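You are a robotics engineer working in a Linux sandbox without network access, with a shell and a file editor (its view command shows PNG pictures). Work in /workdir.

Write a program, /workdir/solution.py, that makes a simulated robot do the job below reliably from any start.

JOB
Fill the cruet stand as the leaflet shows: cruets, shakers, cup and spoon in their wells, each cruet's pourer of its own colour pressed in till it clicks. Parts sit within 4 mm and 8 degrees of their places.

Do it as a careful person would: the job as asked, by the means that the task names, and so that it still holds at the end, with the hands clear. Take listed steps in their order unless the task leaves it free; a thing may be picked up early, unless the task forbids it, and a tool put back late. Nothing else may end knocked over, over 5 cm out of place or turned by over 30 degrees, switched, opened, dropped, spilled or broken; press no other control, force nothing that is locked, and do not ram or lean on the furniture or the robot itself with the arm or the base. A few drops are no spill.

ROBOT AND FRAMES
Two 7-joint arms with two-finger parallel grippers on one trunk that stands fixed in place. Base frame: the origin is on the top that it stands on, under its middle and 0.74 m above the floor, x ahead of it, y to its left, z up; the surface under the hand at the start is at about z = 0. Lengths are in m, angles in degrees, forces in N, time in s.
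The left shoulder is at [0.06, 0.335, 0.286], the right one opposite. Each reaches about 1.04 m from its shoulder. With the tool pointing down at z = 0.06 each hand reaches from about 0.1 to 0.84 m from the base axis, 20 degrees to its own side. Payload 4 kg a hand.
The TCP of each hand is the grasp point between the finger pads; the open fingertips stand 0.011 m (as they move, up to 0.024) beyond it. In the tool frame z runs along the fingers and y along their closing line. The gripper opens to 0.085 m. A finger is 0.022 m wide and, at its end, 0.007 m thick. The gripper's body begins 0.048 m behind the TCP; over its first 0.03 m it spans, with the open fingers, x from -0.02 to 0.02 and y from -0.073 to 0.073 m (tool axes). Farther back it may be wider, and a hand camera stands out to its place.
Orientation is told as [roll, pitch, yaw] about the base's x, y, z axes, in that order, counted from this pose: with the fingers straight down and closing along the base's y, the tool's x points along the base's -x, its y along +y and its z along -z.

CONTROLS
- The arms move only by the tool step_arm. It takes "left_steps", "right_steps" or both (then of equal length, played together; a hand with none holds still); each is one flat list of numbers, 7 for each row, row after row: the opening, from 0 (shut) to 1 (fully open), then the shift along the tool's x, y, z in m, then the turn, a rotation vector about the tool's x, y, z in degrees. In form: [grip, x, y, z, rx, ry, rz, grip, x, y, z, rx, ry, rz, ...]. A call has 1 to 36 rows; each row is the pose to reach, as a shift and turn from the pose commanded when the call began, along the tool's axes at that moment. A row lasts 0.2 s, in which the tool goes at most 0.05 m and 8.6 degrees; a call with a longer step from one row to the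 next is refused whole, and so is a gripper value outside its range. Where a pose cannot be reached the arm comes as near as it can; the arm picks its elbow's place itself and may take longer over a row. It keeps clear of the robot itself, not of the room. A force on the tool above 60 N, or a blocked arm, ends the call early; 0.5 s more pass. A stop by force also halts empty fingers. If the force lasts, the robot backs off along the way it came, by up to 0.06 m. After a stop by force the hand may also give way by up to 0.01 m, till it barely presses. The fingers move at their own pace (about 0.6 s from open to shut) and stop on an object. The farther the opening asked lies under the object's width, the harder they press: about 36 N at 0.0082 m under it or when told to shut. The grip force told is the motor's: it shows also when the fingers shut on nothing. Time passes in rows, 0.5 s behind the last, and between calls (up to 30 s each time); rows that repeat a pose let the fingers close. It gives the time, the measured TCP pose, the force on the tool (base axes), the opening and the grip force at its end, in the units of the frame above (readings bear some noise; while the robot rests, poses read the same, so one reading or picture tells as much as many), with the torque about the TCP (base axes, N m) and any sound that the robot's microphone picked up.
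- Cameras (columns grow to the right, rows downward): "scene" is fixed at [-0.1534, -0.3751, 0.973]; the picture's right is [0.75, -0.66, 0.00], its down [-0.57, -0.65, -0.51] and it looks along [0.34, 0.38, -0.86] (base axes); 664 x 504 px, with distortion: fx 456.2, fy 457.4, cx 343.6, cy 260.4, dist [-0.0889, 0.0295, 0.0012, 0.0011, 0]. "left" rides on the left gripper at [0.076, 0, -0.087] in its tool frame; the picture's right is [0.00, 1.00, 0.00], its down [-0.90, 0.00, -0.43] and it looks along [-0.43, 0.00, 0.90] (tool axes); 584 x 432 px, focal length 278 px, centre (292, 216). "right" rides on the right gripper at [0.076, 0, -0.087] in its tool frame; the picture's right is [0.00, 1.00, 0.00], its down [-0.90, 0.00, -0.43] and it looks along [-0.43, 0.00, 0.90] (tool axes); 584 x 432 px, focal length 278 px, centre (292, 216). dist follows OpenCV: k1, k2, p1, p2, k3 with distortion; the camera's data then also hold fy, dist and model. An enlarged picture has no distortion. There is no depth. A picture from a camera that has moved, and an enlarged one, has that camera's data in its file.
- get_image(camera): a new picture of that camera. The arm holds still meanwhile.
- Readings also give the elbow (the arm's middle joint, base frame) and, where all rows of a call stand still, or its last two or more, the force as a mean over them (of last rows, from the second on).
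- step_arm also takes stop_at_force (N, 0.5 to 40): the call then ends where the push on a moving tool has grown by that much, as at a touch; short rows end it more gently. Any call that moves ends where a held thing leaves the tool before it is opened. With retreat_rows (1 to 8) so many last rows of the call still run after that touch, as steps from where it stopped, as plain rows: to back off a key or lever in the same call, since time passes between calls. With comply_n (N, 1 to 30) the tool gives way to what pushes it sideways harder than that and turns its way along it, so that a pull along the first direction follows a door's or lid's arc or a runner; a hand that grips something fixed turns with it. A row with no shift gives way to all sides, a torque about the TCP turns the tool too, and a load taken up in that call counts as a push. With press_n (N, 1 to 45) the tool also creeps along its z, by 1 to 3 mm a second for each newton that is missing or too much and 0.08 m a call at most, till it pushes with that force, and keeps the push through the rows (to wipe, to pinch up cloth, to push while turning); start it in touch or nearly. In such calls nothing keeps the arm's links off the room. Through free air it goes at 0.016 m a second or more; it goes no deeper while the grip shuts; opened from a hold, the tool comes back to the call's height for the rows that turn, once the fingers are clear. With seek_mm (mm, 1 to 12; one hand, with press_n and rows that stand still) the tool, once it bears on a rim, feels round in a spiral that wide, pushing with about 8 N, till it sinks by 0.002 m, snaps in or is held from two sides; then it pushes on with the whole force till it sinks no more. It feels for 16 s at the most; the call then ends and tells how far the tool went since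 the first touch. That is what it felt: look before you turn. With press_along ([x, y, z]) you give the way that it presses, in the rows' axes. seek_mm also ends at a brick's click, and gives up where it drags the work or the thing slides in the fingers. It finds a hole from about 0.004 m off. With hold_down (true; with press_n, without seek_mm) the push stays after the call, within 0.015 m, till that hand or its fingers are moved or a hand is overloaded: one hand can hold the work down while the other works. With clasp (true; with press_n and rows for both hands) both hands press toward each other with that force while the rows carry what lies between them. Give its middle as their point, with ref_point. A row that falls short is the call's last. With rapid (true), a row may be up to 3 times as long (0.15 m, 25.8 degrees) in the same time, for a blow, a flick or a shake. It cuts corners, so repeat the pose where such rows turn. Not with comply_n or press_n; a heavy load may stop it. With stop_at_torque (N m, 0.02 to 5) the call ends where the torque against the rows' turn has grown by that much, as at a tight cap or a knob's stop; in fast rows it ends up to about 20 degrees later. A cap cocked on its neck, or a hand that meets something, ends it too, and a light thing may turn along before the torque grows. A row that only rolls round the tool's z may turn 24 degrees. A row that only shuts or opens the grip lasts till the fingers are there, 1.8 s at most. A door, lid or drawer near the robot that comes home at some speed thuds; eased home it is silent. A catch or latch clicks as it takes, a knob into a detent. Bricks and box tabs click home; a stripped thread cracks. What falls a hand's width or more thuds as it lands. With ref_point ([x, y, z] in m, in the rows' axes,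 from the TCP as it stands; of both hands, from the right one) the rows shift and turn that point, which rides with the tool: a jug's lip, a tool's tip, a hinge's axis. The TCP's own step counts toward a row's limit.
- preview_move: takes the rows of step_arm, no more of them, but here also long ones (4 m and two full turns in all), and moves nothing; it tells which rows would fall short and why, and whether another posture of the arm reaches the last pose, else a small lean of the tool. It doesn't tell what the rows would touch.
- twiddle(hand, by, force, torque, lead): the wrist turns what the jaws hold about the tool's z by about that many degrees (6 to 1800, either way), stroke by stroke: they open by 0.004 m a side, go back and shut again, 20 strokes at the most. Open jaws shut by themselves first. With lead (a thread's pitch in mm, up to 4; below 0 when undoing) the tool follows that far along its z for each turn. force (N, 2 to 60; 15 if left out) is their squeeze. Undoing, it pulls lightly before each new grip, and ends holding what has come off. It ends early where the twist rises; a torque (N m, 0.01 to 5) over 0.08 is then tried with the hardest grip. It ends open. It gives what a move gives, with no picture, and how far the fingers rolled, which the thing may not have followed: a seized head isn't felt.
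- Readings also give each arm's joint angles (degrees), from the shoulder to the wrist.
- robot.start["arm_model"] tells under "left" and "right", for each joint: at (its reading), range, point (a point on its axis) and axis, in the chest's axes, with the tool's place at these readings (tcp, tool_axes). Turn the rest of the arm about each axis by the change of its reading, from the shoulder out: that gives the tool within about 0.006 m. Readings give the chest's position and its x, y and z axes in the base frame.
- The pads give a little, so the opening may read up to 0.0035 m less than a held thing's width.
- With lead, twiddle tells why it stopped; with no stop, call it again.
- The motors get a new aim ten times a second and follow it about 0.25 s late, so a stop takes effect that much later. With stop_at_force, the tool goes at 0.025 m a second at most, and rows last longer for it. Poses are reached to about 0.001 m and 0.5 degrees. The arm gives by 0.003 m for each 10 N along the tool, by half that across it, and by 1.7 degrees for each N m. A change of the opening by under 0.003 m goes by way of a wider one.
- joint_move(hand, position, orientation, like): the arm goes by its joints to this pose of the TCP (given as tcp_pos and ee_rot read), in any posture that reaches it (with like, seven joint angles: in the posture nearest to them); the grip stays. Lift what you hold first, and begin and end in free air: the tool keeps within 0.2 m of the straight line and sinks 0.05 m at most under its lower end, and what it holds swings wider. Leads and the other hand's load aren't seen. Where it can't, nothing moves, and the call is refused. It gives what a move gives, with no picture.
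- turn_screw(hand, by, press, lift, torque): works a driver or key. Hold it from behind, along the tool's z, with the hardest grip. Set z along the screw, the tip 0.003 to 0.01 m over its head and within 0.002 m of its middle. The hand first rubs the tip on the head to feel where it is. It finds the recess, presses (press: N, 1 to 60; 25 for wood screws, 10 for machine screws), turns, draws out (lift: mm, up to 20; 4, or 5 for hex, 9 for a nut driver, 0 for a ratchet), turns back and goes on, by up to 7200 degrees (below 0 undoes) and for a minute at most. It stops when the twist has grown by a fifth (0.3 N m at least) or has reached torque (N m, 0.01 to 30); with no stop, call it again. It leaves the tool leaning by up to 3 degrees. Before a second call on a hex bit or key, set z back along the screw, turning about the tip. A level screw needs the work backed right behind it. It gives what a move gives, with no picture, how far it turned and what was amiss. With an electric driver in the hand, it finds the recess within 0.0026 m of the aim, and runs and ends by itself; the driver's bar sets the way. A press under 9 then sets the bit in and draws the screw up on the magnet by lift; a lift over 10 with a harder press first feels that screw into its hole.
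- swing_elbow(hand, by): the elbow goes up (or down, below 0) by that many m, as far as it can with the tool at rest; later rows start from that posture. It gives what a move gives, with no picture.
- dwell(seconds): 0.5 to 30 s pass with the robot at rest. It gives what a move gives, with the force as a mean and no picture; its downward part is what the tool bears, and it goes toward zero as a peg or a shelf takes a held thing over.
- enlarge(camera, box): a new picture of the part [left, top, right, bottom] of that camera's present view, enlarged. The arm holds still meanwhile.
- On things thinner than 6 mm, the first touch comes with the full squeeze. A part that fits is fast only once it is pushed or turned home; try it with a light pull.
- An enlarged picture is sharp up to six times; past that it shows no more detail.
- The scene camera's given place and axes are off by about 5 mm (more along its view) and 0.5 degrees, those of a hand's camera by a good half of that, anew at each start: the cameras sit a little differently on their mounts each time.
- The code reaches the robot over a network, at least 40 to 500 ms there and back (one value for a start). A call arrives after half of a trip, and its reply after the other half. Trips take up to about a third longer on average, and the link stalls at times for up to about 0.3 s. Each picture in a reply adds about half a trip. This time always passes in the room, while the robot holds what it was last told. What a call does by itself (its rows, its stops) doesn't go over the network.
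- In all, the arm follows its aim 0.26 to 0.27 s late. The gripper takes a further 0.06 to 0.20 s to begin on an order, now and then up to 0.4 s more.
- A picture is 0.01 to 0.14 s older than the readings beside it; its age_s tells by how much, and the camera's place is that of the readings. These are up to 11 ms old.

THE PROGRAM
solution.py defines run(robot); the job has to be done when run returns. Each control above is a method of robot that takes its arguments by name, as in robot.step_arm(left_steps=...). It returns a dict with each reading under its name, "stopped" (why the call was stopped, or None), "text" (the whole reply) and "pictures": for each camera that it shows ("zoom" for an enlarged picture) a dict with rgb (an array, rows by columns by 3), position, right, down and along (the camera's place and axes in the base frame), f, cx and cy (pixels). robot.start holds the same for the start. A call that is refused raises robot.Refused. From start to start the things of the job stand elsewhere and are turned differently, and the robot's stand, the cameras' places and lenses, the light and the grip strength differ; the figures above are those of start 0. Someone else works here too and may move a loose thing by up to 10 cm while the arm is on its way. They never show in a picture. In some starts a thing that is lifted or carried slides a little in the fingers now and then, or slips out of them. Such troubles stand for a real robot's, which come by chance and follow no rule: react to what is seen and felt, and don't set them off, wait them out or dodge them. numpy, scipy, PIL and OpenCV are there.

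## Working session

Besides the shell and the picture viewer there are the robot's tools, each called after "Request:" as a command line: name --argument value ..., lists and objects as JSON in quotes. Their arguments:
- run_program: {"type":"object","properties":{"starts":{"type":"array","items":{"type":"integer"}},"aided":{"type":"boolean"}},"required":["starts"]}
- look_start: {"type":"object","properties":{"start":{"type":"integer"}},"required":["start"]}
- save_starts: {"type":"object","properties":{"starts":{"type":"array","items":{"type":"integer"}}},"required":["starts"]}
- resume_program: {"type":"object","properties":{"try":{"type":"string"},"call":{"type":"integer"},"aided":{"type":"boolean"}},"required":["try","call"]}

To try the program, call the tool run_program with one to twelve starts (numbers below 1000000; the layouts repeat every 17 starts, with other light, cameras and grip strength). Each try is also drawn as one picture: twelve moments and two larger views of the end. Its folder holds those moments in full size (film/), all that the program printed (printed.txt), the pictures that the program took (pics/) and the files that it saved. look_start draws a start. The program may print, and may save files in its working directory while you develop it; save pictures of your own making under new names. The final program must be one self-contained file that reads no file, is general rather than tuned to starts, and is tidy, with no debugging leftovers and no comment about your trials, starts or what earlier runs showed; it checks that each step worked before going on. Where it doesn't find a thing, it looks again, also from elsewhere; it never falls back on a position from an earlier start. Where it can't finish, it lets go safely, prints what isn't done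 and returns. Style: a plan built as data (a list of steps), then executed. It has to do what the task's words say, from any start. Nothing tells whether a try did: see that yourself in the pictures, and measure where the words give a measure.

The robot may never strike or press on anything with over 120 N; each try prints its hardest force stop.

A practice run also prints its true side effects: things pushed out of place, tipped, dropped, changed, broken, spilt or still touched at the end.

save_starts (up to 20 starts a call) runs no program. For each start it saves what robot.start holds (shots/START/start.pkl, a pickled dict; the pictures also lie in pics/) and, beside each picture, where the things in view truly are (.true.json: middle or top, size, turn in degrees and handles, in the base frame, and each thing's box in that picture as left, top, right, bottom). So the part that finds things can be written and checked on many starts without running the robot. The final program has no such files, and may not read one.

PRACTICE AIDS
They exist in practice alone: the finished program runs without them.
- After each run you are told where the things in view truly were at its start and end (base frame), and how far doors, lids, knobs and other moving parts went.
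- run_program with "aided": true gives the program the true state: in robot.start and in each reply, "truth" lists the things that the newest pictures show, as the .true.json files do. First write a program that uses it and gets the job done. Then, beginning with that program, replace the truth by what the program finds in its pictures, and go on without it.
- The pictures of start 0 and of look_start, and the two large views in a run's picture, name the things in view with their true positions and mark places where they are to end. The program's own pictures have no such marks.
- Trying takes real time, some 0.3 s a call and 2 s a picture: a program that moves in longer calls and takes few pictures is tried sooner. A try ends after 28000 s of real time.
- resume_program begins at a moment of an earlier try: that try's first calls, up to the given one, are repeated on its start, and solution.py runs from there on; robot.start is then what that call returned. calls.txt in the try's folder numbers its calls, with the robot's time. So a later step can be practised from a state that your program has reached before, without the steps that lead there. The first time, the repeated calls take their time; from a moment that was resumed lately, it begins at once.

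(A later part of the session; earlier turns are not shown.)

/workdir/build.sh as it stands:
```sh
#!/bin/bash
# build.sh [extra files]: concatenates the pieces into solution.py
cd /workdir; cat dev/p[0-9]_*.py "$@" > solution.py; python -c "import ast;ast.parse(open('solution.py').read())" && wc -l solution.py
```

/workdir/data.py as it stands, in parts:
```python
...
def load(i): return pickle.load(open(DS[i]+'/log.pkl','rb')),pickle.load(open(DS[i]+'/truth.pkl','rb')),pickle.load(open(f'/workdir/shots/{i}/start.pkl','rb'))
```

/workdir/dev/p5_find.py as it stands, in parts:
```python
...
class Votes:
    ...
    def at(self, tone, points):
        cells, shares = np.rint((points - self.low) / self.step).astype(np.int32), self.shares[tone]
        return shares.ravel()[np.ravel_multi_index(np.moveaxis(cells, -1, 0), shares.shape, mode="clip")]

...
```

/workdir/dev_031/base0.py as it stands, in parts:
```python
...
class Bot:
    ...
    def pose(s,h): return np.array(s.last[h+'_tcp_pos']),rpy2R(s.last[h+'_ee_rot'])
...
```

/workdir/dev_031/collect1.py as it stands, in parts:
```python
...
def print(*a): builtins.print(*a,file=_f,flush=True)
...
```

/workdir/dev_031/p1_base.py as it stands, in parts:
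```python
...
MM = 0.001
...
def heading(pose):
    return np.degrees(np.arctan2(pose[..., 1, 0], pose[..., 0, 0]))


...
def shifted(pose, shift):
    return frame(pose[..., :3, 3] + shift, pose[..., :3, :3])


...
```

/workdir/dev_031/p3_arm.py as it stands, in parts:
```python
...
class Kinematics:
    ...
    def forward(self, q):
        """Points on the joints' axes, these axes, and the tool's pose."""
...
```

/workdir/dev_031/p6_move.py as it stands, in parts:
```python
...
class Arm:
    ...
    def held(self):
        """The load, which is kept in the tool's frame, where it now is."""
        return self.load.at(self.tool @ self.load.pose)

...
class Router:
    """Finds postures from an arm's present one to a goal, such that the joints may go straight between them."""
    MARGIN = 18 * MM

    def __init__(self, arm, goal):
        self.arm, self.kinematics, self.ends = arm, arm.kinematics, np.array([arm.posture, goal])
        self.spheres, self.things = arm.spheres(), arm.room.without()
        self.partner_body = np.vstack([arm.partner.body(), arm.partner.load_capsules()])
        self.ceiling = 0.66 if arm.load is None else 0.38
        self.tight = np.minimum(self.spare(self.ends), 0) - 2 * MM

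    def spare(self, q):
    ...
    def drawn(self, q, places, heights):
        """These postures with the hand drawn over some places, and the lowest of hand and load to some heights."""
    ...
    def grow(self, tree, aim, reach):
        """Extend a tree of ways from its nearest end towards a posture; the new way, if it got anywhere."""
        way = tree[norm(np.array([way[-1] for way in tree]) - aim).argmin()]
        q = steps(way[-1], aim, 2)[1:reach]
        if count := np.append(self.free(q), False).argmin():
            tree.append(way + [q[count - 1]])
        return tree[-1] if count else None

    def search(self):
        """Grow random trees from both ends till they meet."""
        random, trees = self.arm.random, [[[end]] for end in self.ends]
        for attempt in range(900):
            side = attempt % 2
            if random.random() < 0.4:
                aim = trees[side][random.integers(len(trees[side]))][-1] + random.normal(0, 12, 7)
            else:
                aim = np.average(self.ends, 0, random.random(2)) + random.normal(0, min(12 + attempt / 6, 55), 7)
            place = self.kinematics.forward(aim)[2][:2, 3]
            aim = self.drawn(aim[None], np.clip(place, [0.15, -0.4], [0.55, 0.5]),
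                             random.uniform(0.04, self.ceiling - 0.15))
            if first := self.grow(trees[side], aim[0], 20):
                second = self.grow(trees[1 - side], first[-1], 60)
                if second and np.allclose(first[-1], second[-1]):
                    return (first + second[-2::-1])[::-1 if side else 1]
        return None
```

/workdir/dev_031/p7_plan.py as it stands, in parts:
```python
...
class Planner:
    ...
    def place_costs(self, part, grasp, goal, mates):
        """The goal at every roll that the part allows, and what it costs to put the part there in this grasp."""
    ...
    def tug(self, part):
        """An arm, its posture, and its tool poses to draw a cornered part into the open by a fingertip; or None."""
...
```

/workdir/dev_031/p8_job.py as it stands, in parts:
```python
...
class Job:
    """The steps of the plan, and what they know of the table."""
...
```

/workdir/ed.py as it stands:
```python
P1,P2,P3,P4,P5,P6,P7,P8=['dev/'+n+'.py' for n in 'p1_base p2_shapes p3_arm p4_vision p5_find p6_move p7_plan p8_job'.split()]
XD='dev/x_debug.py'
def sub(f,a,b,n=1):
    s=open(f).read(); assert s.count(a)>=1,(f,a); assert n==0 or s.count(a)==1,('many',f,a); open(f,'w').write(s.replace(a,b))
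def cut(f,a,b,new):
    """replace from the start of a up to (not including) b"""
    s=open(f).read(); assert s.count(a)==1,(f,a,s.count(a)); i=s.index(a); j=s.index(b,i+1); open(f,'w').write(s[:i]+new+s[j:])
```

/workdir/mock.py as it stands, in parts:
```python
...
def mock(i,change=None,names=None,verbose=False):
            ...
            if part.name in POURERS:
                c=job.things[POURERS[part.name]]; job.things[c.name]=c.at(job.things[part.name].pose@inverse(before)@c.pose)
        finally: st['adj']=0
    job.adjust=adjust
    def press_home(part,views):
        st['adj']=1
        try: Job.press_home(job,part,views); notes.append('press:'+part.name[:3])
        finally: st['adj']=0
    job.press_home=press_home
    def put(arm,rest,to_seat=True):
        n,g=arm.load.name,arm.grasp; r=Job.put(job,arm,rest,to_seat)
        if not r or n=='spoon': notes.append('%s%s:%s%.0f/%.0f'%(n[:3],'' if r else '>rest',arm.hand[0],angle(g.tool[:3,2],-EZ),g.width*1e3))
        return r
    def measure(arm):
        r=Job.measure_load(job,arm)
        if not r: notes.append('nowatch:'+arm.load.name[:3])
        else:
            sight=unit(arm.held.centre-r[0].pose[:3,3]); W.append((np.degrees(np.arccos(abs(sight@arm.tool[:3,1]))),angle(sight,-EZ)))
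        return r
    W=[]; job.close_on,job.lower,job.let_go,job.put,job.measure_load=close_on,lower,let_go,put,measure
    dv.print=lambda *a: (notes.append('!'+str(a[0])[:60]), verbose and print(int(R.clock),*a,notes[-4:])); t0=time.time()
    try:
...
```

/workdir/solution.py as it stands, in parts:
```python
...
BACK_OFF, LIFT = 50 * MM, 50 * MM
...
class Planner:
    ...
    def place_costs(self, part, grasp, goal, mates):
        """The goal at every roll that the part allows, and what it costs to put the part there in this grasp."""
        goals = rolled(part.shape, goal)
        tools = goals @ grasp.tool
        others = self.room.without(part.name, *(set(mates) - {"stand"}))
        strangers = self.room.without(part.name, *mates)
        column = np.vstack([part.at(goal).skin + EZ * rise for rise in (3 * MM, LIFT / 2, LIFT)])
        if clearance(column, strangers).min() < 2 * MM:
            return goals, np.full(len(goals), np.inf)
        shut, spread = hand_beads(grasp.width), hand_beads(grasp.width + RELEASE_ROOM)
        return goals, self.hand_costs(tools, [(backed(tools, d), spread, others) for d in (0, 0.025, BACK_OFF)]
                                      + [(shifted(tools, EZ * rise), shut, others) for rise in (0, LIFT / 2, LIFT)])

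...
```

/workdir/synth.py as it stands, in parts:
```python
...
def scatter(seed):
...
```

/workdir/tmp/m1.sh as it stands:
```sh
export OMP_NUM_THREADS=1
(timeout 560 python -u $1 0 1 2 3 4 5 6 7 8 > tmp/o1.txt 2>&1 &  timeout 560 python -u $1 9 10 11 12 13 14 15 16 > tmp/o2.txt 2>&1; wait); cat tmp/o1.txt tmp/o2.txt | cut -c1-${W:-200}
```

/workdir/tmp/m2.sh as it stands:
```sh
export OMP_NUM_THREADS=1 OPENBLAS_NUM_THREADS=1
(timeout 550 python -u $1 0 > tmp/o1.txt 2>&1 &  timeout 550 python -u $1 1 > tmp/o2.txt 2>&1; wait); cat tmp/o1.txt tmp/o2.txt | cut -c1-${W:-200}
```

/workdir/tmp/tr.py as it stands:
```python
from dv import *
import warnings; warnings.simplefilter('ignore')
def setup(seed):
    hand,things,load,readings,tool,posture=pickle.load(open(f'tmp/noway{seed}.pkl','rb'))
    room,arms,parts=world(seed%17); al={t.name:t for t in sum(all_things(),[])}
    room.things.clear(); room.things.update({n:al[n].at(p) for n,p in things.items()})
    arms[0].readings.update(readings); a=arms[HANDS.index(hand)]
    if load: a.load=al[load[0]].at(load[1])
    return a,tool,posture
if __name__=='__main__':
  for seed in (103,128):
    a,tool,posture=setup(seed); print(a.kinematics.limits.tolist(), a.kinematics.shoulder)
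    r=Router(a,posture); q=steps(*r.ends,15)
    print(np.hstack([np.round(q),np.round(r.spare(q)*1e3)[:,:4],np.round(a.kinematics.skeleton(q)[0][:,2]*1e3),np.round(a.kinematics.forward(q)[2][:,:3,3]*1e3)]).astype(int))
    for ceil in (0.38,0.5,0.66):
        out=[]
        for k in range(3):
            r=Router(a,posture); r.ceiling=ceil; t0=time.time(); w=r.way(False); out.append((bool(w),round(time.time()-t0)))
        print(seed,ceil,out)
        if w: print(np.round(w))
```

```bash
cd /workdir && cat > tmp/tr2.py <<'E'
import sys; sys.path.insert(0,'tmp')
from tr import *
def search(self,mode,N=2700):
    random, trees = self.arm.random, [[[end]] for end in self.ends]
    for attempt in range(N):
        side = attempt % 2
        if mode>=1 and attempt==600: self.ceiling=0.66
        if random.random() < 0.4:
            aim = trees[side][random.integers(len(trees[side]))][-1] + random.normal(0, 12, 7)
        else:
            aim = np.average(self.ends, 0, random.random(2)) + random.normal(0, min(12 + attempt / 6, 55), 7)
        if mode>=2: aim=np.clip(aim,*(self.kinematics.limits+[8,-8]).T)
        place = self.kinematics.forward(aim)[2][:2, 3]
        if mode>=3 and attempt>600 and random.random()<0.5: aim=aim[None]
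        else: aim = self.drawn(aim[None], np.clip(place, [0.15, -0.4], [0.55, 0.5]), random.uniform(0.04, self.ceiling - 0.15))
        if first := self.grow(trees[side], aim[0], 20):
            second = self.grow(trees[1 - side], first[-1], 60)
            if second and np.allclose(first[-1], second[-1]):
                return attempt
    return None
seed=(103,128)[int(sys.argv[1])]
a,tool,posture=setup(seed)
for mode in (1,2,3):
    t0=time.time(); print(seed,mode,[search(Router(a,posture),mode) for k in range(8)],round(time.time()-t0))
E
bash tmp/m2.sh tmp/tr2.py
```

```text
103 1 [890, 777, 775, 646, 905, 684, 884, 992] 36
103 2 [733, 906, 713, 724, 695, 622, 649, 601] 31
103 3 [855, 961, 801, 642, 665, 831, 793, 624] 32
128 1 [646, 1575, 948, 1052, 1021, 1413, 912, 820] 39
128 2 [392, 303, 509, 974, 426, 783, 281, 564] 19
128 3 [554, 463, 579, 422, 985, 435, 679, 215] 19
```

```bash
cd /workdir && python - <<'E'
from ed import *
sub(P6,'''        """Grow random trees from both ends till they meet."""
        random, trees = self.arm.random, [[[end]] for end in self.ends]
        for attempt in range(900):
            side = attempt % 2
''','''        """Grow random trees from both ends till they meet; where a load finds no low way, it may go high."""
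        random, trees = self.arm.random, [[[end]] for end in self.ends]
        for attempt in range(2000):
            side = attempt % 2
            if attempt > 800:
                self.ceiling = self.HIGH
''')
sub(P6,'''            place = self.kinematics.forward(aim)[2][:2, 3]
''','''            aim = np.clip(aim, *(self.kinematics.limits + [8, -8]).T)
            place = self.kinematics.forward(aim)[2][:2, 3]
''')
sub(P6,'''    MARGIN = 18 * MM
''','''    MARGIN, LOW, HIGH = 18 * MM, 0.38, 0.66
''')
sub(P6,"self.ceiling = 0.66 if arm.load is None else 0.38","self.ceiling = self.HIGH if arm.load is None else self.LOW")
sub('mock.py','''    job.press_home=press_home
''','''    job.press_home=press_home
    def draw_out(part):
        plan=job.planner.tug(part); notes.append('TUG:'+part.name[:3]); Job.draw_out(job,part)
        job.things[part.name]=part.at(shifted(part.pose,0.7*(plan[2][2]-plan[2][1])[:3,3]))
    job.draw_out=draw_out
''')
E
export OMP_NUM_THREADS=1 OPENBLAS_NUM_THREADS=1
(timeout 2400 python -u synth.py 103 131 $(seq 140 169) > tmp/s1.txt 2>&1 & timeout 2400 python -u synth.py 128 $(seq 170 199) > tmp/s2.txt 2>&1; wait); cat tmp/s1.txt tmp/s2.txt | cut -c1-220
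```

```text
Still running in the background as job /tmp/bash_jobs.1000/7dc716b043f2 (pid 30318).
```

```bash
cd /workdir; cat tmp/s1.txt tmp/s2.txt | wc -l; cat tmp/s1.txt tmp/s2.txt | sed -E 's/watch [0-9/]+//; s/adj:[a-z]+[0-9]+ ?//g; s/press:[a-z]+ ?//' | grep -E '!|TUG|Error|^1(03|28|31)|cpu[0-9]{3}|sim(1[6-9]|2)[0-9]{2}' | cut -c1-260
```

```text
63
103 L1 sim1159 cpu26   spo:l45/14 OK
131 L12 sim1531 cpu79   pep>rest:l75/35 TUG:bal bal>rest:l90/44 spo>rest:r118/45 nowatch:spo spo:l30/14 OK
153 L0 sim1367 cpu20   !the cup could not be put down cup>rest:r90/58 spo:r37/14 OK
128 L9 sim1314 cpu31   spo>rest:r90/14 spo:l45/14 OK
```

```bash
cd /workdir && cat > tmp/ts2.py <<'E'
from synth import *
_cp=Job.choose_place
def cp(s,arm,rest,to_seat,misses):
    r=_cp(s,arm,rest,to_seat,misses)
    if arm.load.name=='cup':
        p=r[0]; print('place',round(p.cost,1),np.round(p.goal[:3,3]*1e3),heading(p.goal),r[1],misses,rest is not None,np.round(p.posture),'recheck',s.planner.place_costs(arm.load,arm.grasp,p.goal,r[1])[1][:2])
    return r
Job.choose_place=cp
_lo=Job.lower
def lo(s,arm,goal,depth):
    r=_lo(s,arm,goal,depth)
    if arm.load.name=='cup': print('lower',r,np.round(arm.held.pose[:3,3]*1e3))
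    return r
Job.lower=lo
mock(153%17,scatter(153),verbose=True)
E
python tmp/ts2.py | cut -c1-200
```

```text
place 1.4 [ 388. -260.   35.] 91.47113491670505 [] 0 True [-11.  37. -53. 122.  45.  59. 109.] recheck [inf inf]
place 0.6 [ 388. -260.   35.] 91.47113491670505 [] 0 True [-11.  37. -53. 122.  45.  59. 109.] recheck [inf inf]
place 0.6 [ 388. -260.   35.] 91.47113491670505 [] 0 True [-11.  37. -53. 122.  45.  59. 109.] recheck [inf inf]
place 0.6 [ 388. -260.   35.] 91.47113491670505 [] 0 True [-11.  37. -53. 122.  45.  59. 109.] recheck [inf inf]
place 0.6 [ 388. -260.   35.] 91.47113491670505 [] 0 True [-11.  37. -53. 122.  45.  59. 109.] recheck [inf inf]
place 0.6 [ 388. -260.   35.] 91.47113491670505 [] 0 True [-11.  37. -53. 122.  45.  59. 109.] recheck [inf inf]
place 0.6 [ 388. -260.   35.] 91.47113491670505 [] 0 True [-11.  37. -53. 122.  45.  59. 109.] recheck [inf inf]
place 0.6 [ 388. -260.   35.] 91.47113491670505 [] 0 True [-11.  37. -53. 122.  45.  59. 109.] recheck [inf inf]
1012 the cup could not be put down ['adj:bal10', 'adj:lem8', 'press:gre', '!the cup could not be put down']
place 3.4 [ 380. -280.   35.] 46.47113491676728 [] 0 False [ -2.  32. -28. 115.  19.  53.  98.] recheck [2.74 7.71]
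lower True [ 380. -280.   34.]
place 3.4 [376. 134.  14.] -80.04674072896596 ['stand'] 0 False [ 77.  40.   0. 108.  78.  42.  46.] recheck [0.81  inf]
lower True [376. 134.  14.]
1366 The cruet stand is filled. ['cup>rest:r90/58', 'spo:r37/14', 'adj:spo5', '!The cruet stand is filled.']
0 sim1367 cpu23 watch 65/74  adj:bal10 adj:lem8 press:gre !the cup could not be put down cup>rest:r90/58 spo:r37/14 adj:spo5 OK
```

```bash
cd /workdir && python - <<'E'
from ed import *
sub(P7,"for rise in (3 * MM, LIFT / 2, LIFT)])","for rise in (5 * MM, LIFT / 2, LIFT)])")
E
python tmp/ts2.py | tail -1 | cut -c1-200; W=200 bash tmp/m1.sh mock.py | sed -E 's/watch [0-9/]+//; s/adj:[a-z]+[0-9]+ ?//g; s/press:[a-z]+ ?//'; ./build.sh; python tmp/wrap.py; diff <(cat dev_028/p[0-9]_*.py) solution.py
```

```text
0 sim1367 cpu23 watch 65/74  adj:bal10 adj:lem8 press:gre !the cup could not be put down cup>rest:r90/58 spo:r37/14 adj:spo5 OK
0 sim1365 cpu37   spo>rest:r90/45 spo:r60/14 OK
1 sim1470 cpu39   bal>rest:l125/44 spo>rest:r75/14 spo:l30/14 OK
2 sim1530 cpu25   gre>rest:l90/27 pep>rest:l110/35 spo:l60/45 OK
3 sim1471 cpu52   spo>rest:r90/14 yel>rest:r90/27 spo:r30/14 OK
4 sim1544 cpu32   bal>rest:l125/44 sal>rest:l90/35 spo>rest:l90/14 spo:r52/14 OK
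5 sim1285 cpu22   pep>rest:l90/35 spo:r37/14 OK
6 sim1338 cpu25   bal>rest:l90/44 oil>rest:l75/44 spo:r60/14 OK
7 sim1401 cpu26   sal>rest:r45/35 bal>rest:l90/44 spo>rest:r90/14 spo:l37/14 OK
8 sim1242 cpu23   nowatch:syr spo:r60/45 OK
9 sim1269 cpu29   pep>rest:l90/35 spo:r30/14 OK
10 sim1405 cpu56   spo>rest:r90/14 spo:r37/14 OK
11 sim1463 cpu34   lem>rest:l90/44 sal>rest:r110/35 spo>rest:r110/14 spo:l37/14 OK
12 sim1447 cpu39   spo>rest:l75/14 oil>rest:l90/44 spo:r37/14 OK
13 sim1319 cpu26   lem>rest:l90/44 spo>rest:l90/14 spo:r37/14 OK
14 sim1450 cpu26   lem>rest:l90/44 sal>rest:l135/35 spo>rest:r90/14 spo:r45/14 OK
15 sim1258 cpu25   spo:l45/14 OK
16 sim1470 cpu26   lem>rest:l90/44 pep>rest:l90/35 spo>rest:r75/14 spo:l45/14 OK
2404 solution.py
562c562,566
<         return self.lens.palette[name][self.cells]
---
>         """For each pixel how likely it shows a tone; print is white with fine detail, unlike glare on the table."""
>         if name != "print":
>             return self.lens.palette[name][self.cells]
>         detail = np.abs(self.features[..., 0] - cv2.GaussianBlur(self.features[..., 0], (0, 0), 2))
>         return self.tone("white") / 2 + np.minimum(cv2.GaussianBlur(np.minimum(detail / 6, 1), (0, 0), 3), 0.5)
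761c765
<         halo = halo[halo[:, 1] < places[:, 1].min()]
---
>         tone, halo = "print", halo[halo[:, 1] < places[:, 1].min()]
767,768c771,772
<     found = []
<     for _ in range(2):
---
>     poses, found = [] if thing.pose is None else [thing.pose], []
>     for gap in (0.04, 0.2, 0):
770,774c774,778
<         spots = spots[norm(spots[:, :2] - pose[:2, 3]) > 0.2]
<         pose = votes.best([(tone, places)], halo, pose @ NUDGES)[1]
<         for yaw in [0] if faces_robot else [0, 90, 180, 270]:
<             guess = fit(thing.at(pose @ flat(0, 0, yaw)), views, leeway(15, 0, 0, 5), WIDE_SEARCH, others)
<             found.append((support(guess, views, others), guess))
---
>         spots = spots[norm(spots[:, :2] - pose[:2, 3]) > gap]
>         poses.append(votes.best([(tone, places)], halo, pose @ NUDGES)[1])
>     for pose, yaw in itertools.product(poses, [0] if faces_robot else [0, 90, 180, 270]):
>         guess = fit(thing.at(pose @ flat(0, 0, yaw)), views, leeway(15, 0, 0, 5), WIDE_SEARCH, others)
>         found.append((support(guess, views, others), guess))
938,940c942,946
<         pivot = np.vstack([points for _, points in marks]).mean(0)
<         for spin in leaning((20, 50, 88), 30):
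<             guess = part.at(frame(carry(part.pose, pivot[None])[0], spin) @ frame(-pivot))
---
>         pivot, spins = np.vstack([points for _, points in marks]).mean(0), np.vstack([[np.eye(3)], leaning((88,), 30)])
>         poses = [*frame(carry(part.pose, pivot[None])[0], leaning((20, 50, 88), 30)) @ frame(-pivot)]
>         for aside in (0, *ring(6) * 14 * MM):
>             poses.extend(frame(part.centre + aside, spins) @ frame(-shape.centre))
>         for guess in map(part.at, poses):
1320c1326
<     MARGIN = 18 * MM
---
>     MARGIN, LOW, HIGH = 18 * MM, 0.38, 0.66
1326c1332
<         self.ceiling = 0.66 if arm.load is None else 0.38
---
>         self.ceiling = self.HIGH if arm.load is None else self.LOW
1390c1396
<         """Grow random trees from both ends till they meet."""
---
>         """Grow random trees from both ends till they meet; where a load finds no low way, it may go high."""
1392c1398
<         for attempt in range(900):
---
>         for attempt in range(2000):
1393a1400,1401
>             if attempt > 800:
>                 self.ceiling = self.HIGH
1397a1406
>             aim = np.clip(aim, *(self.kinematics.limits + [8, -8]).T)
1507c1516
<         column = np.vstack([part.at(goal).skin + EZ * rise for rise in (3 * MM, LIFT / 2, LIFT)])
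---
>         column = np.vstack([part.at(goal).skin + EZ * rise for rise in (5 * MM, LIFT / 2, LIFT)])
1862c1871
<             others = self.room.without(thing.name)
---
>             thing, others = self.things.get(thing.name, thing), self.room.without(thing.name)
```

```bash
cd /workdir && wc -l solution.py && md5sum solution.py && python -c "import ast;ast.parse(open('solution.py').read());print('ok')" && grep -n "open(\|pickle\|imwrite\|truth\|np.load\|np.save" solution.py | head; ls runs | tail -5; sed -n 1,60p solution.py
```

```text
2404 solution.py
d9426ed6dde0f28bb3447443f513e5c9  solution.py
ok
031_start93
031_start94
031_start95
031_start96
031_start97
"""Fill the cruet stand as its leaflet shows."""
import collections
import contextlib
import copy
import itertools
import warnings

import cv2
import numpy as np
from scipy import ndimage
from scipy.spatial import ConvexHull
from scipy.spatial.transform import Rotation

warnings.filterwarnings("ignore", "Gimbal lock")
MM = 0.001
EX, EY, EZ = np.eye(3)
SKEW = np.cross(np.eye(3)[:, None], np.eye(3)).transpose(0, 2, 1)


# ---------------------------------------------------------------- poses

def norm(v):
    return np.sqrt(np.einsum("...i,...i", v, v))


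def unit(v):
    v = np.asarray(v, float)
    return v / (norm(v)[..., None] + 1e-12)


def turn(axis, degrees):
    """Rotation matrices about one axis, for one angle or an array of them."""
    k = SKEW @ unit(axis)
    a = np.radians(degrees)[..., None, None]
    return np.eye(3) + np.sin(a) * k + (1 - np.cos(a)) * (k @ k)


def from_vector(v):
    return Rotation.from_rotvec(v).as_matrix()


def to_vector(rotation):
    return Rotation.from_matrix(rotation).as_rotvec()


def angle(a, b):
    return np.degrees(np.arccos(np.clip(np.sum(unit(a) * unit(b), -1), -1, 1)))


def wrap(degrees):
    return (degrees + 180) % 360 - 180


def frame(position=(0, 0, 0), rotation=np.eye(3)):
    """4 x 4 poses; both arguments may be arrays of many."""
    position, rotation = np.asarray(position, float), np.asarray(rotation, float)
    pose = np.zeros(np.broadcast_shapes(position.shape[:-1], rotation.shape[:-2]) + (4, 4))
    pose[..., :3, :3], pose[..., :3, 3], pose[..., 3, 3] = rotation, position, 1
    return pose
```

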